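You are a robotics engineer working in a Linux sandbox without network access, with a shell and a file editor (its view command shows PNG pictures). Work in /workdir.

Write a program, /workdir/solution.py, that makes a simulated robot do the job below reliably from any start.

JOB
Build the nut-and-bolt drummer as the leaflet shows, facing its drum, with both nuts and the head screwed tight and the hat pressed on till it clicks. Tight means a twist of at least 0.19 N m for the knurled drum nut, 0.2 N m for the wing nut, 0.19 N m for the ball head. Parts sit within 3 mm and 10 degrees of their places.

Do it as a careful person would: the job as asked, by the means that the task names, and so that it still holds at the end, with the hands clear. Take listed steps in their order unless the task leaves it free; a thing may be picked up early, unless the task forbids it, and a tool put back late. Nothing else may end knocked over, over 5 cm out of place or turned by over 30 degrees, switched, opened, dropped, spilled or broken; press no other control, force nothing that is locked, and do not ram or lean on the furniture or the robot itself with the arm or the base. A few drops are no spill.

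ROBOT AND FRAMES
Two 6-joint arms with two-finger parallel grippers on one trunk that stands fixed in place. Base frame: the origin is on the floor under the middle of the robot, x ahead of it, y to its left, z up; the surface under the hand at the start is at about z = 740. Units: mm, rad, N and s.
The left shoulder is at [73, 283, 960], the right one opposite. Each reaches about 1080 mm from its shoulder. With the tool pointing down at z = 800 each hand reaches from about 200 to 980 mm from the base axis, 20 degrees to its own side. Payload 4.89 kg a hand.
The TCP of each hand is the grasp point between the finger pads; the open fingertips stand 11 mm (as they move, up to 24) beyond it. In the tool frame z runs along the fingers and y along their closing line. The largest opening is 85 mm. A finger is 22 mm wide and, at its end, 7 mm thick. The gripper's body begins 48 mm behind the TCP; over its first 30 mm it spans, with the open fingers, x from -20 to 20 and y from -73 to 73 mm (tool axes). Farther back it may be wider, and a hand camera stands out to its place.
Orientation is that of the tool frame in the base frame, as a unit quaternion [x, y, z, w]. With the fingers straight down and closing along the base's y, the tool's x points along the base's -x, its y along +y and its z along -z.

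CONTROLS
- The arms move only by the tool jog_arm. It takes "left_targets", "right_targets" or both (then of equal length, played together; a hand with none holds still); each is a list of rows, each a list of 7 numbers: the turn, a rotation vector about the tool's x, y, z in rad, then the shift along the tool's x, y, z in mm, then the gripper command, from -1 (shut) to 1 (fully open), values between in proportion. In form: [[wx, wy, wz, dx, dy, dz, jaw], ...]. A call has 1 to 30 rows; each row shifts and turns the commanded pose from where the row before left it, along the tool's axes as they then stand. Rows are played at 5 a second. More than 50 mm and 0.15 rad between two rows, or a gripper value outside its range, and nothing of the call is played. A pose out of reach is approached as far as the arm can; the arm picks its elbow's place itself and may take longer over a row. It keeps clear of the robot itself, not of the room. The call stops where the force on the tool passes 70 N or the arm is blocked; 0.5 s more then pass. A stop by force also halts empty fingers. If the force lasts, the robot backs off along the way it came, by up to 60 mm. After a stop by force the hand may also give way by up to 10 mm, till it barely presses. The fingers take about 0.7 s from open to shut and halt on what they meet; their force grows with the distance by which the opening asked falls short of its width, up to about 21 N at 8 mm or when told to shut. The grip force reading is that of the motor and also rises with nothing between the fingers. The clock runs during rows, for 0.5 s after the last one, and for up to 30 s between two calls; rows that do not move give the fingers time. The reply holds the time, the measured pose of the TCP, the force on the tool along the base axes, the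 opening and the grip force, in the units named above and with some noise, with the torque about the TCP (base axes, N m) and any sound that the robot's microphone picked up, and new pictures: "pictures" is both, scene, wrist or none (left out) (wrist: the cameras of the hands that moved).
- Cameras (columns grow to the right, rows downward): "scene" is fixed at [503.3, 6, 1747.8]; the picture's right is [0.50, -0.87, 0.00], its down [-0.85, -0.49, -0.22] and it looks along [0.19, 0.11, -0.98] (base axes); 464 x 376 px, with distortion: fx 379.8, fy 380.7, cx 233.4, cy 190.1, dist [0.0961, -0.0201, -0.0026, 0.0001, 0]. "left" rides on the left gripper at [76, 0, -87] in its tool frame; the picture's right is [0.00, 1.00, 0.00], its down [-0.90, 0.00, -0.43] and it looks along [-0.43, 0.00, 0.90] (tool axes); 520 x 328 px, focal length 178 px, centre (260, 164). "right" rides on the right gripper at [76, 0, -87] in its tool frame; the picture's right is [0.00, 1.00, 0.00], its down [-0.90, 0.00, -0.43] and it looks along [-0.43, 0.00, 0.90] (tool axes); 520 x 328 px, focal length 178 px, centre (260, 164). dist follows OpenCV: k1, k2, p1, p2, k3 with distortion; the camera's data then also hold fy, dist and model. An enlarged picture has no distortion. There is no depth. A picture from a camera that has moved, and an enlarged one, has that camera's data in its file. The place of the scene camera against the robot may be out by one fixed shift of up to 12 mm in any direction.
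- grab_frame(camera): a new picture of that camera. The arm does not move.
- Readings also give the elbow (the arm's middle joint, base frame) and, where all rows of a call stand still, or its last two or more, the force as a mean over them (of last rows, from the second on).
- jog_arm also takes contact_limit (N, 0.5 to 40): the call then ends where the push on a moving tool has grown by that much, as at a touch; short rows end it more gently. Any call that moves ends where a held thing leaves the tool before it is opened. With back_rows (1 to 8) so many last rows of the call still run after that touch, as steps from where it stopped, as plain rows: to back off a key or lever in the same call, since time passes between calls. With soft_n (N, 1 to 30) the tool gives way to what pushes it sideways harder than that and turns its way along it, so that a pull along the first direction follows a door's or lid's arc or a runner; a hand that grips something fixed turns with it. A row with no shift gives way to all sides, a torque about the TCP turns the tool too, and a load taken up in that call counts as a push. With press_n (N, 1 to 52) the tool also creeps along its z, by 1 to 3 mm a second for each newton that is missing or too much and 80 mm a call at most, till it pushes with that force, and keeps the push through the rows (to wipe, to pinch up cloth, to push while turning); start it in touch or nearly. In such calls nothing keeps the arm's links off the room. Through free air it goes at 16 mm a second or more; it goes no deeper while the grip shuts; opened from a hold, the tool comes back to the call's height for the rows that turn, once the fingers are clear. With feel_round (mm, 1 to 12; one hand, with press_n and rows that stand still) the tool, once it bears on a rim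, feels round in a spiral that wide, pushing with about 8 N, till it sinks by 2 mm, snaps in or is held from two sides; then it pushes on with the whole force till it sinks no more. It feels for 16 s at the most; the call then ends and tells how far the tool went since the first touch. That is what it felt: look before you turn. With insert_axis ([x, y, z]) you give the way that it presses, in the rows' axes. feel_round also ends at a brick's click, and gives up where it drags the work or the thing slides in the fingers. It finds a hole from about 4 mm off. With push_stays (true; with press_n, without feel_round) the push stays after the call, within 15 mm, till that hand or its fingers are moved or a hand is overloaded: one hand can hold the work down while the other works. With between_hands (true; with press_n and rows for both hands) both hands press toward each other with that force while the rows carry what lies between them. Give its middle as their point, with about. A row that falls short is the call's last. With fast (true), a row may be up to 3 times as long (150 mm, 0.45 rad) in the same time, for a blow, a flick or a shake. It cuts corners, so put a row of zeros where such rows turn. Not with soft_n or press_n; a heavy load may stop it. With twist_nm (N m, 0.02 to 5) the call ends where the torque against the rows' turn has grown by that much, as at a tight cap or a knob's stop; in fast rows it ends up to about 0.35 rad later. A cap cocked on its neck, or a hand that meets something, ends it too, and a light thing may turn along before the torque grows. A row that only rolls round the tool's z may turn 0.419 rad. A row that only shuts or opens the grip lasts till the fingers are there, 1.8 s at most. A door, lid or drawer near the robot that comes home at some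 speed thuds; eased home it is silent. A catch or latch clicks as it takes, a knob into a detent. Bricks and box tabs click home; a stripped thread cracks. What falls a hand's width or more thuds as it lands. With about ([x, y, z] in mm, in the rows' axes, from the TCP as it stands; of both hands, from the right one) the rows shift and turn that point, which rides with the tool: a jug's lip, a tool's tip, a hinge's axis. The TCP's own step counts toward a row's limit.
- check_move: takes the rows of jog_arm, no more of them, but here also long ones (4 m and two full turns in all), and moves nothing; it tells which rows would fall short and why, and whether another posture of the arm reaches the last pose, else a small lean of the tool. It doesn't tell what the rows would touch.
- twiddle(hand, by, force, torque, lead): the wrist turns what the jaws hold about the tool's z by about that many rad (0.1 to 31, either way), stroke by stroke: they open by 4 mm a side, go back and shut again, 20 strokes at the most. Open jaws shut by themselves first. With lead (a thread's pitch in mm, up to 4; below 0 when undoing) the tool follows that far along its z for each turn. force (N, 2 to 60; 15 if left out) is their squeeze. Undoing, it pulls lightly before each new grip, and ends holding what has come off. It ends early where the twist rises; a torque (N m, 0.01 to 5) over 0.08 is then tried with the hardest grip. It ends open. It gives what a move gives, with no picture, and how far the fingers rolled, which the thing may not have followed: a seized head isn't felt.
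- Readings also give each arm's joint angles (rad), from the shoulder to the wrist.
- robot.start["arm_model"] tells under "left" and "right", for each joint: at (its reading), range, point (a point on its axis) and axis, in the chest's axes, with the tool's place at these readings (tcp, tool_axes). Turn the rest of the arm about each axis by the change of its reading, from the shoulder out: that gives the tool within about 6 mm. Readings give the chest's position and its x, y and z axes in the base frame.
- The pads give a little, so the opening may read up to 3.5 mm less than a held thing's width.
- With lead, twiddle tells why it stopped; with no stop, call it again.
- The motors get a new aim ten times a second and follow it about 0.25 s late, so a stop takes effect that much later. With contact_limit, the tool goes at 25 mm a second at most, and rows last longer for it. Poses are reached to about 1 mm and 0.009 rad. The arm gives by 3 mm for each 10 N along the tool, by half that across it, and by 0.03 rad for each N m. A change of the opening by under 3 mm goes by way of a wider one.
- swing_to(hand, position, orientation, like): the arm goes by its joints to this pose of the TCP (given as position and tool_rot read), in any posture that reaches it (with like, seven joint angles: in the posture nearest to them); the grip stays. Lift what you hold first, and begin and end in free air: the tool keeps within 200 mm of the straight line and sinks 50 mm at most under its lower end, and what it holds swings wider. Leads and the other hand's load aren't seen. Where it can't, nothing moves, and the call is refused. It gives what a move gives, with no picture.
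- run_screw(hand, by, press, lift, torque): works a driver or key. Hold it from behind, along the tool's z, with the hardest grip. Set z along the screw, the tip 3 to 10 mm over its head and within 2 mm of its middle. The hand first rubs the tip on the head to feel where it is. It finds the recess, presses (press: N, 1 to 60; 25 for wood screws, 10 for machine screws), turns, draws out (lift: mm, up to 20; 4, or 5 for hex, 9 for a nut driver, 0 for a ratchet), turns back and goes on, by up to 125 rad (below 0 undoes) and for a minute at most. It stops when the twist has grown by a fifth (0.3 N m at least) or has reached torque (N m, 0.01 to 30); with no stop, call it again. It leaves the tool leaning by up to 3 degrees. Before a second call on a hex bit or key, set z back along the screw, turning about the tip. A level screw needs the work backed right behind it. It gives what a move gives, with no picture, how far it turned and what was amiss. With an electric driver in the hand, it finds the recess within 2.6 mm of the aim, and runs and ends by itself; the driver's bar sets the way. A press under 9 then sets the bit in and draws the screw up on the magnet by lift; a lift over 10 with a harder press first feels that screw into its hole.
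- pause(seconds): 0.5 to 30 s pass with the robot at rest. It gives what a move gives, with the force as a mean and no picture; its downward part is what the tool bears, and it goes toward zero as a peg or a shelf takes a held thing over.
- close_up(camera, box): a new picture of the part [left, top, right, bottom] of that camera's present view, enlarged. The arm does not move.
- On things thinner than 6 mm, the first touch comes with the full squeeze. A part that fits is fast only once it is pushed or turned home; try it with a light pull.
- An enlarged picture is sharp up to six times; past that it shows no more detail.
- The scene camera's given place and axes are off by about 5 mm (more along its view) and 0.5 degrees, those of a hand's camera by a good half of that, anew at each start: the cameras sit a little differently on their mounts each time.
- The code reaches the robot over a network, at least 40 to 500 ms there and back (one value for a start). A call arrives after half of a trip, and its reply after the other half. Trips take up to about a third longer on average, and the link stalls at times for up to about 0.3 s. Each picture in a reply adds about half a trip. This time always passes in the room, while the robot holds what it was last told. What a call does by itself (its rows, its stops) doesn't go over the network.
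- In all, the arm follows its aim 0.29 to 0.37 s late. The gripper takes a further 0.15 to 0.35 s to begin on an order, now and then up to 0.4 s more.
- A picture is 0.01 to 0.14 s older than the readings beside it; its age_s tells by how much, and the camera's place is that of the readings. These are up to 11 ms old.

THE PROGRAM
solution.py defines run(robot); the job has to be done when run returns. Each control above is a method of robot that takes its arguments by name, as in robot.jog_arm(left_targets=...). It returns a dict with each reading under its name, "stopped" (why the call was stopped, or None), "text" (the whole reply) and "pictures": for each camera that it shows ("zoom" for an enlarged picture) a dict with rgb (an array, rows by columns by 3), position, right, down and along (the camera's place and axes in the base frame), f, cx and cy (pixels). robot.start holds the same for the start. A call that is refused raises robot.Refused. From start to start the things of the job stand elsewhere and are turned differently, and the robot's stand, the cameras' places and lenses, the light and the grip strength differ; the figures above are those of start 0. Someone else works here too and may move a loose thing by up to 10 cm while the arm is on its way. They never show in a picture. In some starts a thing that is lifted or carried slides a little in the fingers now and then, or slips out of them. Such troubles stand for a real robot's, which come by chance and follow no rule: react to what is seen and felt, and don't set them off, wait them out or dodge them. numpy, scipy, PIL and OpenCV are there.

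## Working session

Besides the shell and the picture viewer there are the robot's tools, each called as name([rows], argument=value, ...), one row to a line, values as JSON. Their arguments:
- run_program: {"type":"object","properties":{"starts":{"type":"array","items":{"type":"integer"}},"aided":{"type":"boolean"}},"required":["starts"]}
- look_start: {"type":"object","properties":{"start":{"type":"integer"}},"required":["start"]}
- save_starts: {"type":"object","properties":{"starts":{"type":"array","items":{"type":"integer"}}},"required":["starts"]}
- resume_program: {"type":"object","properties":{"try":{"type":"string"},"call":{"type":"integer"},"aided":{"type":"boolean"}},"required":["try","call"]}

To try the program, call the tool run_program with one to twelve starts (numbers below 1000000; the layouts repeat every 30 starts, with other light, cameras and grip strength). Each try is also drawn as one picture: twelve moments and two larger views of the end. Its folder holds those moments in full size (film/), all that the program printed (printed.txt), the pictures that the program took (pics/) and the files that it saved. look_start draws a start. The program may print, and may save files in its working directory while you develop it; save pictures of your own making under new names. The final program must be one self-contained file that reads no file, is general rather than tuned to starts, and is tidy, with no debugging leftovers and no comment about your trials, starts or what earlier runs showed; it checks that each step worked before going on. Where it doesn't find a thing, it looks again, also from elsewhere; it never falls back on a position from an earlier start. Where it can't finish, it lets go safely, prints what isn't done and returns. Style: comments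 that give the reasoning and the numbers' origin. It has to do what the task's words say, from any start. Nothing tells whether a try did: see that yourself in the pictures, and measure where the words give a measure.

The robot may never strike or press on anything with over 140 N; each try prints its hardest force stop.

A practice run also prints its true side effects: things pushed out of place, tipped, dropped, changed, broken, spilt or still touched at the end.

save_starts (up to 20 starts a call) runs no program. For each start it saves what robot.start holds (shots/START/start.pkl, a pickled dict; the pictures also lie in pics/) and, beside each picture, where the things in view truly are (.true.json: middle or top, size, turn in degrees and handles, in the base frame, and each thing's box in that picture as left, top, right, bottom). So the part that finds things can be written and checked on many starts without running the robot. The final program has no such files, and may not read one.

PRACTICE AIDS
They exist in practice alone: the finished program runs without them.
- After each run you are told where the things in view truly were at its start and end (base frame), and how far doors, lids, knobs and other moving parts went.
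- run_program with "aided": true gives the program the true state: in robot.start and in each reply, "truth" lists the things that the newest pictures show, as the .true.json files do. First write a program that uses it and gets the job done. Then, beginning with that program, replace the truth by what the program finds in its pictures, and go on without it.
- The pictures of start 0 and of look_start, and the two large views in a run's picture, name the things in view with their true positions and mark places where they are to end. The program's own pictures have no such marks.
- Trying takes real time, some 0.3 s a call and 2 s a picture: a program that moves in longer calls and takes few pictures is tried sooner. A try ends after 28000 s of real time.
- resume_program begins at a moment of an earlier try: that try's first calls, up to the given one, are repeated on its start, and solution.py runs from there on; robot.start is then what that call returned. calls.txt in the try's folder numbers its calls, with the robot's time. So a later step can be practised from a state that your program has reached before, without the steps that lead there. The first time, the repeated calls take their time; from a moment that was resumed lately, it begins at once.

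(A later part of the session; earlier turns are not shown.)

View /workdir/runs/047_start167/film.png

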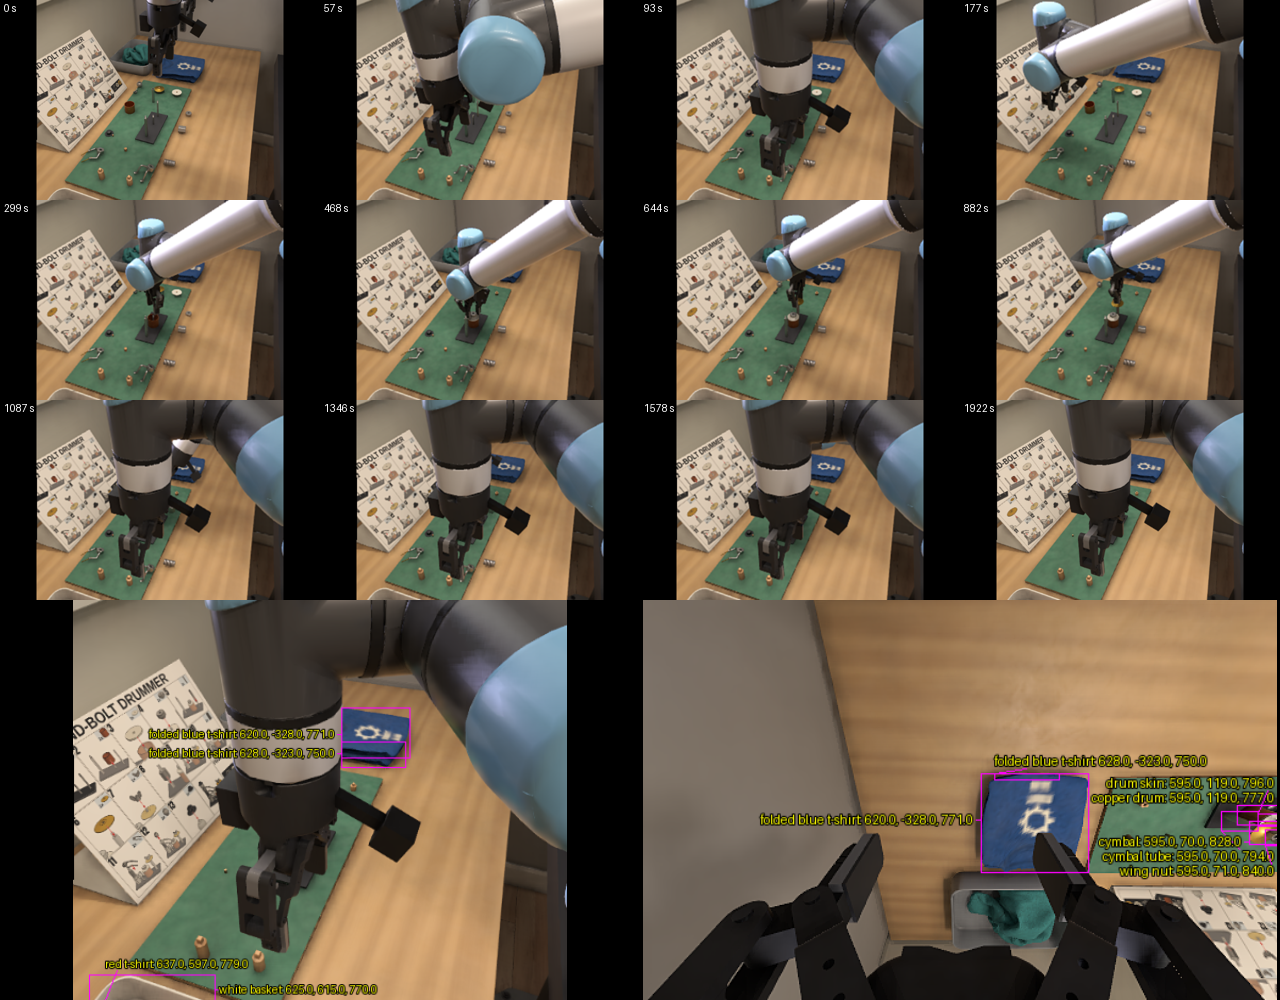

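```bash
cd /workdir; ls runs/047_start167; grep -n -i "left the tool" runs/047_start167/calls.txt | cut -c1-300; head -5 runs/047_start167/calls.txt | cut -c1-300
```

```text
calls.txt
film
film.png
pics
printed.txt
solution.py
1 2.9 s jog_arm
2 5.1 s jog_arm
3 5.3 s grab_frame
4 8.5 s jog_arm
5 8.7 s close_up
```

run_program(starts=[153,157,169,172,175])

```text
start 153: the program ran to its end; ended at 1495 s after 986 calls; force stops 0; side effects: none; picture: runs/048_start153/film.png
truly, at the start (base frame, mm): copper drum middle [754.0, 53.0, 769.0], turned 59.0 degrees; drum skin middle [620.0, -305.0, 764.0], turned -90.0 degrees; cymbal tube middle [700.0, -220.0, 786.0], turned -90.0 degrees; cymbal middle [705.0, -305.0, 765.0], turned -90.0 degrees; long stool nut middle [573.0, -17.0, 765.0], turned -117.0 degrees; leg piece middle [623.0, 116.0, 759.0], turned 165.0 degrees; body spring middle [824.0, -25.0, 759.0], turned 10.0 degrees; arm piece middle [751.0, 184.0, 757.0], turned -45.0 degrees; knurled drum nut middle [795.0, 113.0, 758.0], turned -178.0 degrees; wing nut middle [767.0, -30.0, 760.0], turned 23.0 degrees; ball head middle [634.0, 218.0, 767.0], turned -57.0 degrees; hat middle [818.0, -260.0, 756.0], turned -100.0 degrees; red t-shirt middle [687.0, 397.0, 779.0], its own corners (two of the hem, then the upper outer ends) [[713.0, 336.0, 745.0], [666.0, 387.0, 745.0], [699.0, 504.0, 745.0], [728.0, 421.0, 745.0]], the middle of its top edge [706.0, 412.0, 823.0], 17% lying open; white basket middle [675.0, 415.0, 770.0], turned -90.0 degrees; folded blue t-shirt middle [670.0, -528.0, 771.0], turned -89.0 degrees; drummer base middle [645.0, -70.0, 804.0], turned -90.0 degrees
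truly, at the end (base frame, mm): copper drum middle [649.0, -80.0, 777.0], turned 119.0 degrees; drum skin middle [649.0, -80.0, 796.0], turned -94.0 degrees; cymbal tube middle [647.0, -128.0, 794.0], turned -166.0 degrees; cymbal middle [647.0, -128.0, 828.0], turned -93.0 degrees; long stool nut middle [649.0, -13.0, 773.0], turned -92.0 degrees; leg piece middle [649.0, -28.0, 780.0], turned -91.0 degrees; body spring middle [649.0, -13.0, 818.0], turned -10.0 degrees; arm piece middle [649.0, -35.0, 827.0], turned -91.0 degrees; knurled drum nut middle [648.0, -80.0, 805.0], turned -160.0 degrees; wing nut middle [647.0, -128.0, 840.0], turned 60.0 degrees; ball head middle [649.0, -13.0, 865.0], turned -50.0 degrees; hat middle [649.0, -13.0, 882.0], turned -91.0 degrees; folded blue t-shirt middle [670.0, -528.0, 771.0], turned -89.0 degrees; red t-shirt middle [687.0, 397.0, 779.0], its own corners (two of the hem, then the upper outer ends) [[713.0, 336.0, 745.0], [666.0, 387.0, 745.0], [699.0, 504.0, 745.0], [728.0, 421.0, 745.0]], the middle of its top edge [706.0, 412.0, 823.0], 17% lying open; white basket middle [675.0, 415.0, 770.0], turned -90.0 degrees; folded blue t-shirt middle [678.0, -523.0, 750.0], turned -91.0 degrees
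copper drum: in place (-0.1 mm from its seat, 0 degrees askew)
drum skin: in place (-0.3 mm from its seat, 0 degrees askew)
knurled drum nut: in place (-0.4 mm from its seat, tight at 0.29 N m)
cymbal tube: in place (-0.3 mm from its seat, 0 degrees askew)
cymbal: in place (+0.4 mm from its seat, 0 degrees askew)
wing nut: in place (-0.2 mm from its seat, tight at 0.30 N m)
long stool nut: in place (+0.2 mm from its seat, 0 degrees askew)
leg piece: in place (-0.1 mm from its seat, 3 degrees askew)
body spring: in place (+0.5 mm from its seat, 1 degrees askew)
arm piece: in place (-0.1 mm from its seat, 4 degrees askew)
ball head: in place (-0.1 mm from its seat, tight at 0.29 N m)
hat: in place (+0.6 mm from its seat, 1 degrees askew, clicked)
The drummer is built.

start 157: the program ran to its end; ended at 1380 s after 934 calls; force stops 0; side effects: none; picture: runs/048_start157/film.png
truly, at the start (base frame, mm): copper drum middle [690.0, -75.0, 769.0], turned 101.0 degrees; drum skin middle [520.0, -155.0, 764.0], turned -90.0 degrees; cymbal tube middle [600.0, -70.0, 786.0], turned -90.0 degrees; cymbal middle [605.0, -155.0, 765.0], turned -90.0 degrees; long stool nut middle [492.0, 312.0, 765.0], turned -36.0 degrees; leg piece middle [442.0, 149.0, 751.0], turned 87.0 degrees; body spring middle [696.0, 178.0, 770.0], turned -168.0 degrees; arm piece middle [579.0, 253.0, 757.0], turned 75.0 degrees; knurled drum nut middle [698.0, -195.0, 758.0], turned 2.0 degrees; wing nut middle [625.0, 10.0, 760.0], turned -112.0 degrees; ball head middle [683.0, 350.0, 767.0], turned 174.0 degrees; hat middle [663.0, -144.0, 758.0], turned 78.0 degrees; red t-shirt middle [587.0, 547.0, 779.0], its own corners (two of the hem, then the upper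 outer ends) [[613.0, 486.0, 745.0], [566.0, 537.0, 745.0], [599.0, 654.0, 745.0], [628.0, 571.0, 745.0]], the middle of its top edge [606.0, 562.0, 823.0], 17% lying open; folded blue t-shirt middle [570.0, -378.0, 771.0], turned -89.0 degrees; folded blue t-shirt middle [578.0, -373.0, 750.0], turned -91.0 degrees; white basket middle [575.0, 565.0, 770.0], turned -90.0 degrees
truly, at the end (base frame, mm): copper drum middle [545.0, 70.0, 777.0], turned 55.0 degrees; drum skin middle [545.0, 70.0, 796.0], turned -47.0 degrees; cymbal tube middle [543.0, 22.0, 794.0], turned -17.0 degrees; cymbal middle [544.0, 22.0, 828.0], turned -91.0 degrees; long stool nut middle [547.0, 137.0, 773.0], turned -94.0 degrees; leg piece middle [546.0, 122.0, 780.0], turned -92.0 degrees; body spring middle [547.0, 137.0, 818.0], turned -159.0 degrees; arm piece middle [546.0, 114.0, 827.0], turned -92.0 degrees; knurled drum nut middle [545.0, 70.0, 805.0], turned 83.0 degrees; wing nut middle [544.0, 22.0, 840.0], turned -109.0 degrees; ball head middle [547.0, 137.0, 865.0], turned -161.0 degrees; hat middle [547.0, 137.0, 882.0], turned 88.0 degrees; red t-shirt middle [587.0, 547.0, 779.0], its own corners (two of the hem, then the upper outer ends) [[613.0, 486.0, 745.0], [566.0, 537.0, 745.0], [599.0, 654.0, 745.0], [628.0, 571.0, 745.0]], the middle of its top edge [606.0, 562.0, 823.0], 17% lying open; folded blue t-shirt middle [570.0, -378.0, 771.0], turned -89.0 degrees; white basket middle [575.0, 565.0, 770.0], turned -90.0 degrees; folded blue t-shirt middle [578.0, -373.0, 750.0], turned -91.0 degrees
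copper drum: in place (+0.0 mm from its seat, 0 degrees askew)
drum skin: in place (-0.1 mm from its seat, 0 degrees askew)
knurled drum nut: in place (-0.3 mm from its seat, tight at 0.29 N m)
cymbal tube: in place (+0.0 mm from its seat, 0 degrees askew)
cymbal: in place (+0.6 mm from its seat, 0 degrees askew)
wing nut: in place (-0.3 mm from its seat, tight at 0.30 N m)
long stool nut: in place (-0.1 mm from its seat, 0 degrees askew)
leg piece: in place (-0.0 mm from its seat, 3 degrees askew)
body spring: in place (-1.3 mm from its seat, 1 degrees askew)
arm piece: in place (+0.1 mm from its seat, 5 degrees askew)
ball head: in place (-0.1 mm from its seat, tight at 0.27 N m)
hat: in place (+0.2 mm from its seat, 0 degrees askew, clicked)
The drummer is built.

start 169: the program ran to its end; ended at 1550 s after 927 calls; force stops 0; side effects: none; picture: runs/048_start169/film.png
truly, at the start (base frame, mm): copper drum middle [549.0, -170.0, 764.0], turned 59.0 degrees; drum skin middle [620.0, -205.0, 764.0], turned -90.0 degrees; cymbal tube middle [700.0, -120.0, 786.0], turned -90.0 degrees; cymbal middle [705.0, -205.0, 765.0], turned -90.0 degrees; long stool nut middle [538.0, -74.0, 752.0], turned -90.0 degrees; leg piece middle [550.0, 102.0, 754.0], turned 14.0 degrees; body spring middle [836.0, 171.0, 758.0], turned 39.0 degrees; arm piece middle [764.0, 299.0, 756.0], turned 78.0 degrees; knurled drum nut middle [730.0, 133.0, 758.0], turned 139.0 degrees; wing nut middle [741.0, 191.0, 760.0], turned 64.0 degrees; ball head middle [600.0, 163.0, 767.0], turned -102.0 degrees; hat middle [658.0, 239.0, 758.0], turned 107.0 degrees; red t-shirt middle [687.0, 497.0, 779.0], its own corners (two of the hem, then the upper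 outer ends) [[713.0, 436.0, 745.0], [666.0, 487.0, 745.0], [699.0, 604.0, 745.0], [728.0, 521.0, 745.0]], the middle of its top edge [706.0, 512.0, 823.0], 17% lying open; white basket middle [675.0, 515.0, 770.0], turned -90.0 degrees; drummer base middle [645.0, 30.0, 804.0], turned -90.0 degrees; green work mat middle [690.0, 30.0, 767.0], turned -90.0 degrees
truly, at the end (base frame, mm): copper drum middle [646.0, 16.0, 777.0], turned -21.0 degrees; drum skin middle [646.0, 16.0, 796.0], turned -135.0 degrees; cymbal tube middle [646.0, -32.0, 794.0], turned -140.0 degrees; cymbal middle [646.0, -32.0, 828.0], turned -90.0 degrees; long stool nut middle [645.0, 84.0, 773.0], turned -30.0 degrees; leg piece middle [646.0, 68.0, 780.0], turned -90.0 degrees; body spring middle [646.0, 83.0, 818.0], turned 20.0 degrees; arm piece middle [645.0, 61.0, 827.0], turned -91.0 degrees; knurled drum nut middle [646.0, 16.0, 805.0], turned -140.0 degrees; wing nut middle [646.0, -32.0, 840.0], turned 13.0 degrees; ball head middle [646.0, 83.0, 865.0], turned -77.0 degrees; hat middle [646.0, 83.0, 882.0], turned 90.0 degrees; red t-shirt middle [687.0, 497.0, 779.0], its own corners (two of the hem, then the upper outer ends) [[713.0, 436.0, 745.0], [666.0, 487.0, 745.0], [699.0, 604.0, 745.0], [728.0, 521.0, 745.0]], the middle of its top edge [706.0, 512.0, 823.0], 17% lying open; folded blue t-shirt middle [670.0, -428.0, 771.0], turned -89.0 degrees; white basket middle [675.0, 515.0, 770.0], turned -90.0 degrees; folded blue t-shirt middle [678.0, -423.0, 750.0], turned -91.0 degrees
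copper drum: in place (+0.1 mm from its seat, 0 degrees askew)
drum skin: in place (-0.1 mm from its seat, 0 degrees askew)
knurled drum nut: in place (+0.0 mm from its seat, tight at 0.29 N m)
cymbal tube: in place (-0.1 mm from its seat, 0 degrees askew)
cymbal: in place (+0.1 mm from its seat, 1 degrees askew)
wing nut: in place (-0.1 mm from its seat, tight at 0.30 N m)
long stool nut: in place (-0.2 mm from its seat, 0 degrees askew)
leg piece: in place (-0.2 mm from its seat, 3 degrees askew)
body spring: in place (+0.2 mm from its seat, 1 degrees askew)
arm piece: in place (-0.1 mm from its seat, 3 degrees askew)
ball head: in place (-0.2 mm from its seat, tight at 0.29 N m)
hat: in place (+0.4 mm from its seat, 0 degrees askew, clicked)
The drummer is built.

start 172: the program ran to its end; ended at 1744 s after 964 calls; force stops 0; side effects: none; picture: runs/048_start172/film.png
truly, at the start (base frame, mm): copper drum middle [576.0, 106.0, 758.0], turned -128.0 degrees; drum skin middle [670.0, -155.0, 764.0], turned -90.0 degrees; cymbal tube middle [750.0, -70.0, 786.0], turned -90.0 degrees; cymbal middle [755.0, -155.0, 765.0], turned -90.0 degrees; long stool nut middle [589.0, -16.0, 754.0], turned -113.0 degrees; leg piece middle [621.0, 300.0, 757.0], turned 150.0 degrees; body spring middle [836.0, -94.0, 770.0], turned 8.0 degrees; arm piece middle [847.0, 306.0, 756.0], turned 172.0 degrees; knurled drum nut middle [742.0, 301.0, 758.0], turned -44.0 degrees; wing nut middle [679.0, -200.0, 760.0], turned -6.0 degrees; ball head middle [695.0, 363.0, 767.0], turned -38.0 degrees; hat middle [797.0, 157.0, 758.0], turned 119.0 degrees; folded blue t-shirt middle [720.0, -378.0, 771.0], turned -89.0 degrees; folded blue t-shirt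 middle [728.0, -373.0, 750.0], turned -91.0 degrees; drummer base middle [695.0, 80.0, 804.0], turned -90.0 degrees; green work mat middle [740.0, 80.0, 767.0], turned -90.0 degrees
truly, at the end (base frame, mm): copper drum middle [697.0, 66.0, 777.0], turned -84.0 degrees; drum skin middle [697.0, 67.0, 796.0], turned -166.0 degrees; cymbal tube middle [696.0, 19.0, 794.0], turned -151.0 degrees; cymbal middle [696.0, 19.0, 828.0], turned -165.0 degrees; long stool nut middle [698.0, 133.0, 773.0], turned -91.0 degrees; leg piece middle [697.0, 118.0, 780.0], turned -91.0 degrees; body spring middle [697.0, 133.0, 818.0], turned 2.0 degrees; arm piece middle [697.0, 111.0, 827.0], turned -92.0 degrees; knurled drum nut middle [697.0, 66.0, 805.0], turned -28.0 degrees; wing nut middle [696.0, 18.0, 840.0], turned 19.0 degrees; ball head middle [697.0, 133.0, 865.0], turned -50.0 degrees; hat middle [697.0, 133.0, 882.0], turned -90.0 degrees; red t-shirt middle [737.0, 547.0, 779.0], its own corners (two of the hem, then the upper outer ends) [[763.0, 487.0, 745.0], [716.0, 537.0, 745.0], [749.0, 654.0, 745.0], [777.0, 571.0, 745.0]], the middle of its top edge [756.0, 563.0, 823.0], 17% lying open; folded blue t-shirt middle [720.0, -378.0, 771.0], turned -89.0 degrees; white basket middle [725.0, 565.0, 770.0], turned -90.0 degrees; folded blue t-shirt middle [728.0, -373.0, 750.0], turned -91.0 degrees
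copper drum: in place (-0.7 mm from its seat, 0 degrees askew)
drum skin: in place (-0.3 mm from its seat, 0 degrees askew)
knurled drum nut: in place (-0.4 mm from its seat, tight at 0.29 N m)
cymbal tube: in place (-0.4 mm from its seat, 0 degrees askew)
cymbal: in place (+0.1 mm from its seat, 0 degrees askew)
wing nut: in place (-0.7 mm from its seat, tight at 0.30 N m)
long stool nut: in place (-0.4 mm from its seat, 0 degrees askew)
leg piece: in place (-0.5 mm from its seat, 1 degrees askew)
body spring: in place (-0.1 mm from its seat, 0 degrees askew)
arm piece: in place (-0.4 mm from its seat, 1 degrees askew)
ball head: in place (-0.4 mm from its seat, tight at 0.29 N m)
hat: in place (-0.0 mm from its seat, 0 degrees askew, clicked)
The drummer is built.

start 175: the program ran to its end; ended at 1676 s after 940 calls; force stops 0; side effects: none; picture: runs/048_start175/film.png
truly, at the start (base frame, mm): copper drum middle [583.0, -219.0, 758.0], turned -101.0 degrees; drum skin middle [670.0, -205.0, 764.0], turned -90.0 degrees; cymbal tube middle [750.0, -120.0, 786.0], turned -90.0 degrees; cymbal middle [755.0, -205.0, 765.0], turned -90.0 degrees; long stool nut middle [714.0, -88.0, 765.0], turned 174.0 degrees; leg piece middle [593.0, 292.0, 753.0], turned -164.0 degrees; body spring middle [768.0, -12.0, 770.0], turned 36.0 degrees; arm piece middle [681.0, 226.0, 757.0], turned 81.0 degrees; knurled drum nut middle [792.0, -71.0, 758.0], turned -48.0 degrees; wing nut middle [720.0, 149.0, 760.0], turned 96.0 degrees; ball head middle [577.0, 118.0, 756.0], turned -154.0 degrees; hat middle [791.0, 91.0, 758.0], turned 35.0 degrees; drummer base middle [695.0, 30.0, 804.0], turned -90.0 degrees; green work mat middle [740.0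, 30.0, 767.0], turned -90.0 degrees; folded blue t-shirt middle [720.0, -428.0, 771.0], turned -89.0 degrees; folded blue t-shirt middle [728.0, -423.0, 750.0], turned -91.0 degrees
truly, at the end (base frame, mm): copper drum middle [696.0, 20.0, 777.0], turned -56.0 degrees; drum skin middle [697.0, 20.0, 796.0], turned -134.0 degrees; cymbal tube middle [695.0, -28.0, 794.0], turned -150.0 degrees; cymbal middle [696.0, -27.0, 828.0], turned -90.0 degrees; long stool nut middle [696.0, 87.0, 773.0], turned -152.0 degrees; leg piece middle [696.0, 72.0, 780.0], turned -90.0 degrees; body spring middle [696.0, 88.0, 818.0], turned 22.0 degrees; arm piece middle [696.0, 65.0, 827.0], turned -91.0 degrees; knurled drum nut middle [696.0, 20.0, 805.0], turned 33.0 degrees; wing nut middle [696.0, -28.0, 840.0], turned 62.0 degrees; ball head middle [696.0, 87.0, 865.0], turned -127.0 degrees; hat middle [696.0, 87.0, 882.0], turned 90.0 degrees; red t-shirt middle [737.0, 497.0, 779.0], its own corners (two of the hem, then the upper outer ends) [[763.0, 437.0, 745.0], [716.0, 487.0, 745.0], [749.0, 604.0, 745.0], [777.0, 521.0, 745.0]], the middle of its top edge [756.0, 513.0, 823.0], 17% lying open; folded blue t-shirt middle [720.0, -428.0, 771.0], turned -89.0 degrees; white basket middle [725.0, 515.0, 770.0], turned -90.0 degrees; folded blue t-shirt middle [728.0, -423.0, 750.0], turned -91.0 degrees
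copper drum: in place (+0.3 mm from its seat, 0 degrees askew)
drum skin: in place (+0.0 mm from its seat, 0 degrees askew)
knurled drum nut: in place (-0.2 mm from its seat, tight at 0.29 N m)
cymbal tube: in place (-0.3 mm from its seat, 0 degrees askew)
cymbal: in place (+0.5 mm from its seat, 2 degrees askew)
wing nut: in place (-0.2 mm from its seat, tight at 0.30 N m)
long stool nut: in place (+0.2 mm from its seat, 0 degrees askew)
leg piece: in place (-0.1 mm from its seat, 1 degrees askew)
body spring: in place (+0.5 mm from its seat, 1 degrees askew)
arm piece: in place (-0.0 mm from its seat, 2 degrees askew)
ball head: in place (-0.4 mm from its seat, tight at 0.29 N m)
hat: in place (+0.2 mm from its seat, 0 degrees askew, clicked)
The drummer is built.
```

```bash
cd /workdir; cmp solution.py bak/final_047.py && cmp solution.py runs/048_start175/solution.py && echo same
python3 - <<'E'
import cv2,glob,os,numpy as np
tiles=[]
for r in sorted(glob.glob('runs/047_*')+glob.glob('runs/048_*')):
    fs=sorted(glob.glob(r+'/pics/*.png'),key=lambda f:int(os.path.basename(f).split('_')[0]))
    im=cv2.imread(fs[-2]);h,w=im.shape[:2];s=min(380/w,330/h)
    im=cv2.resize(im,None,fx=s,fy=s,interpolation=cv2.INTER_AREA)
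    t=np.zeros((330,380,3),np.uint8);t[:im.shape[0],:im.shape[1]]=im[:330,:380]
    cv2.putText(t,r.split('start')[1],(5,20),0,0.7,(0,255,255),2);tiles.append(t)
cv2.imwrite('pics/last_ten.png',np.vstack([np.hstack(tiles[:5]),np.hstack(tiles[5:])]))
E
```

```text
same
```

View /workdir/pics/last_ten.png

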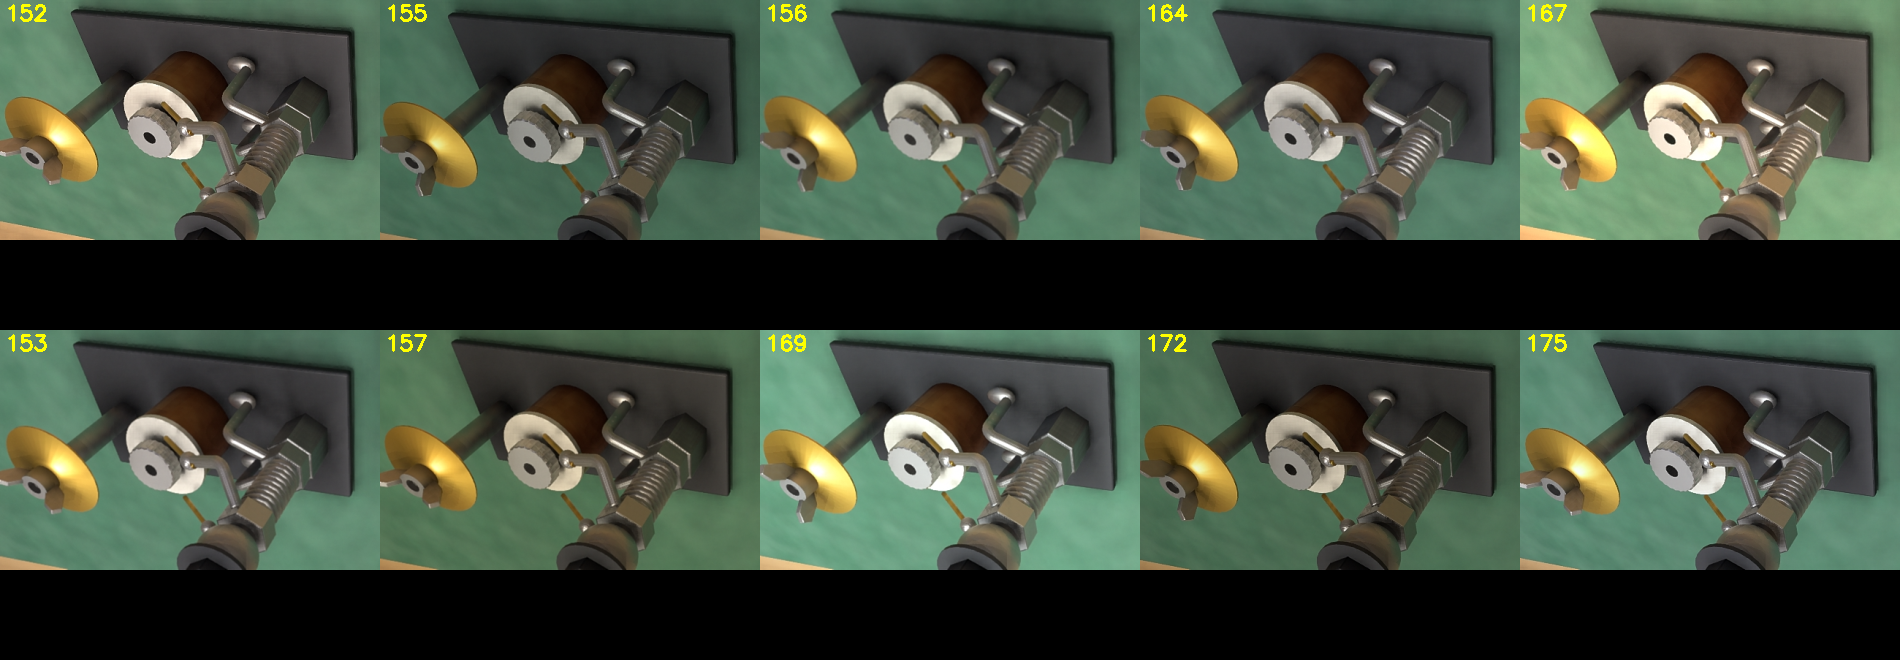

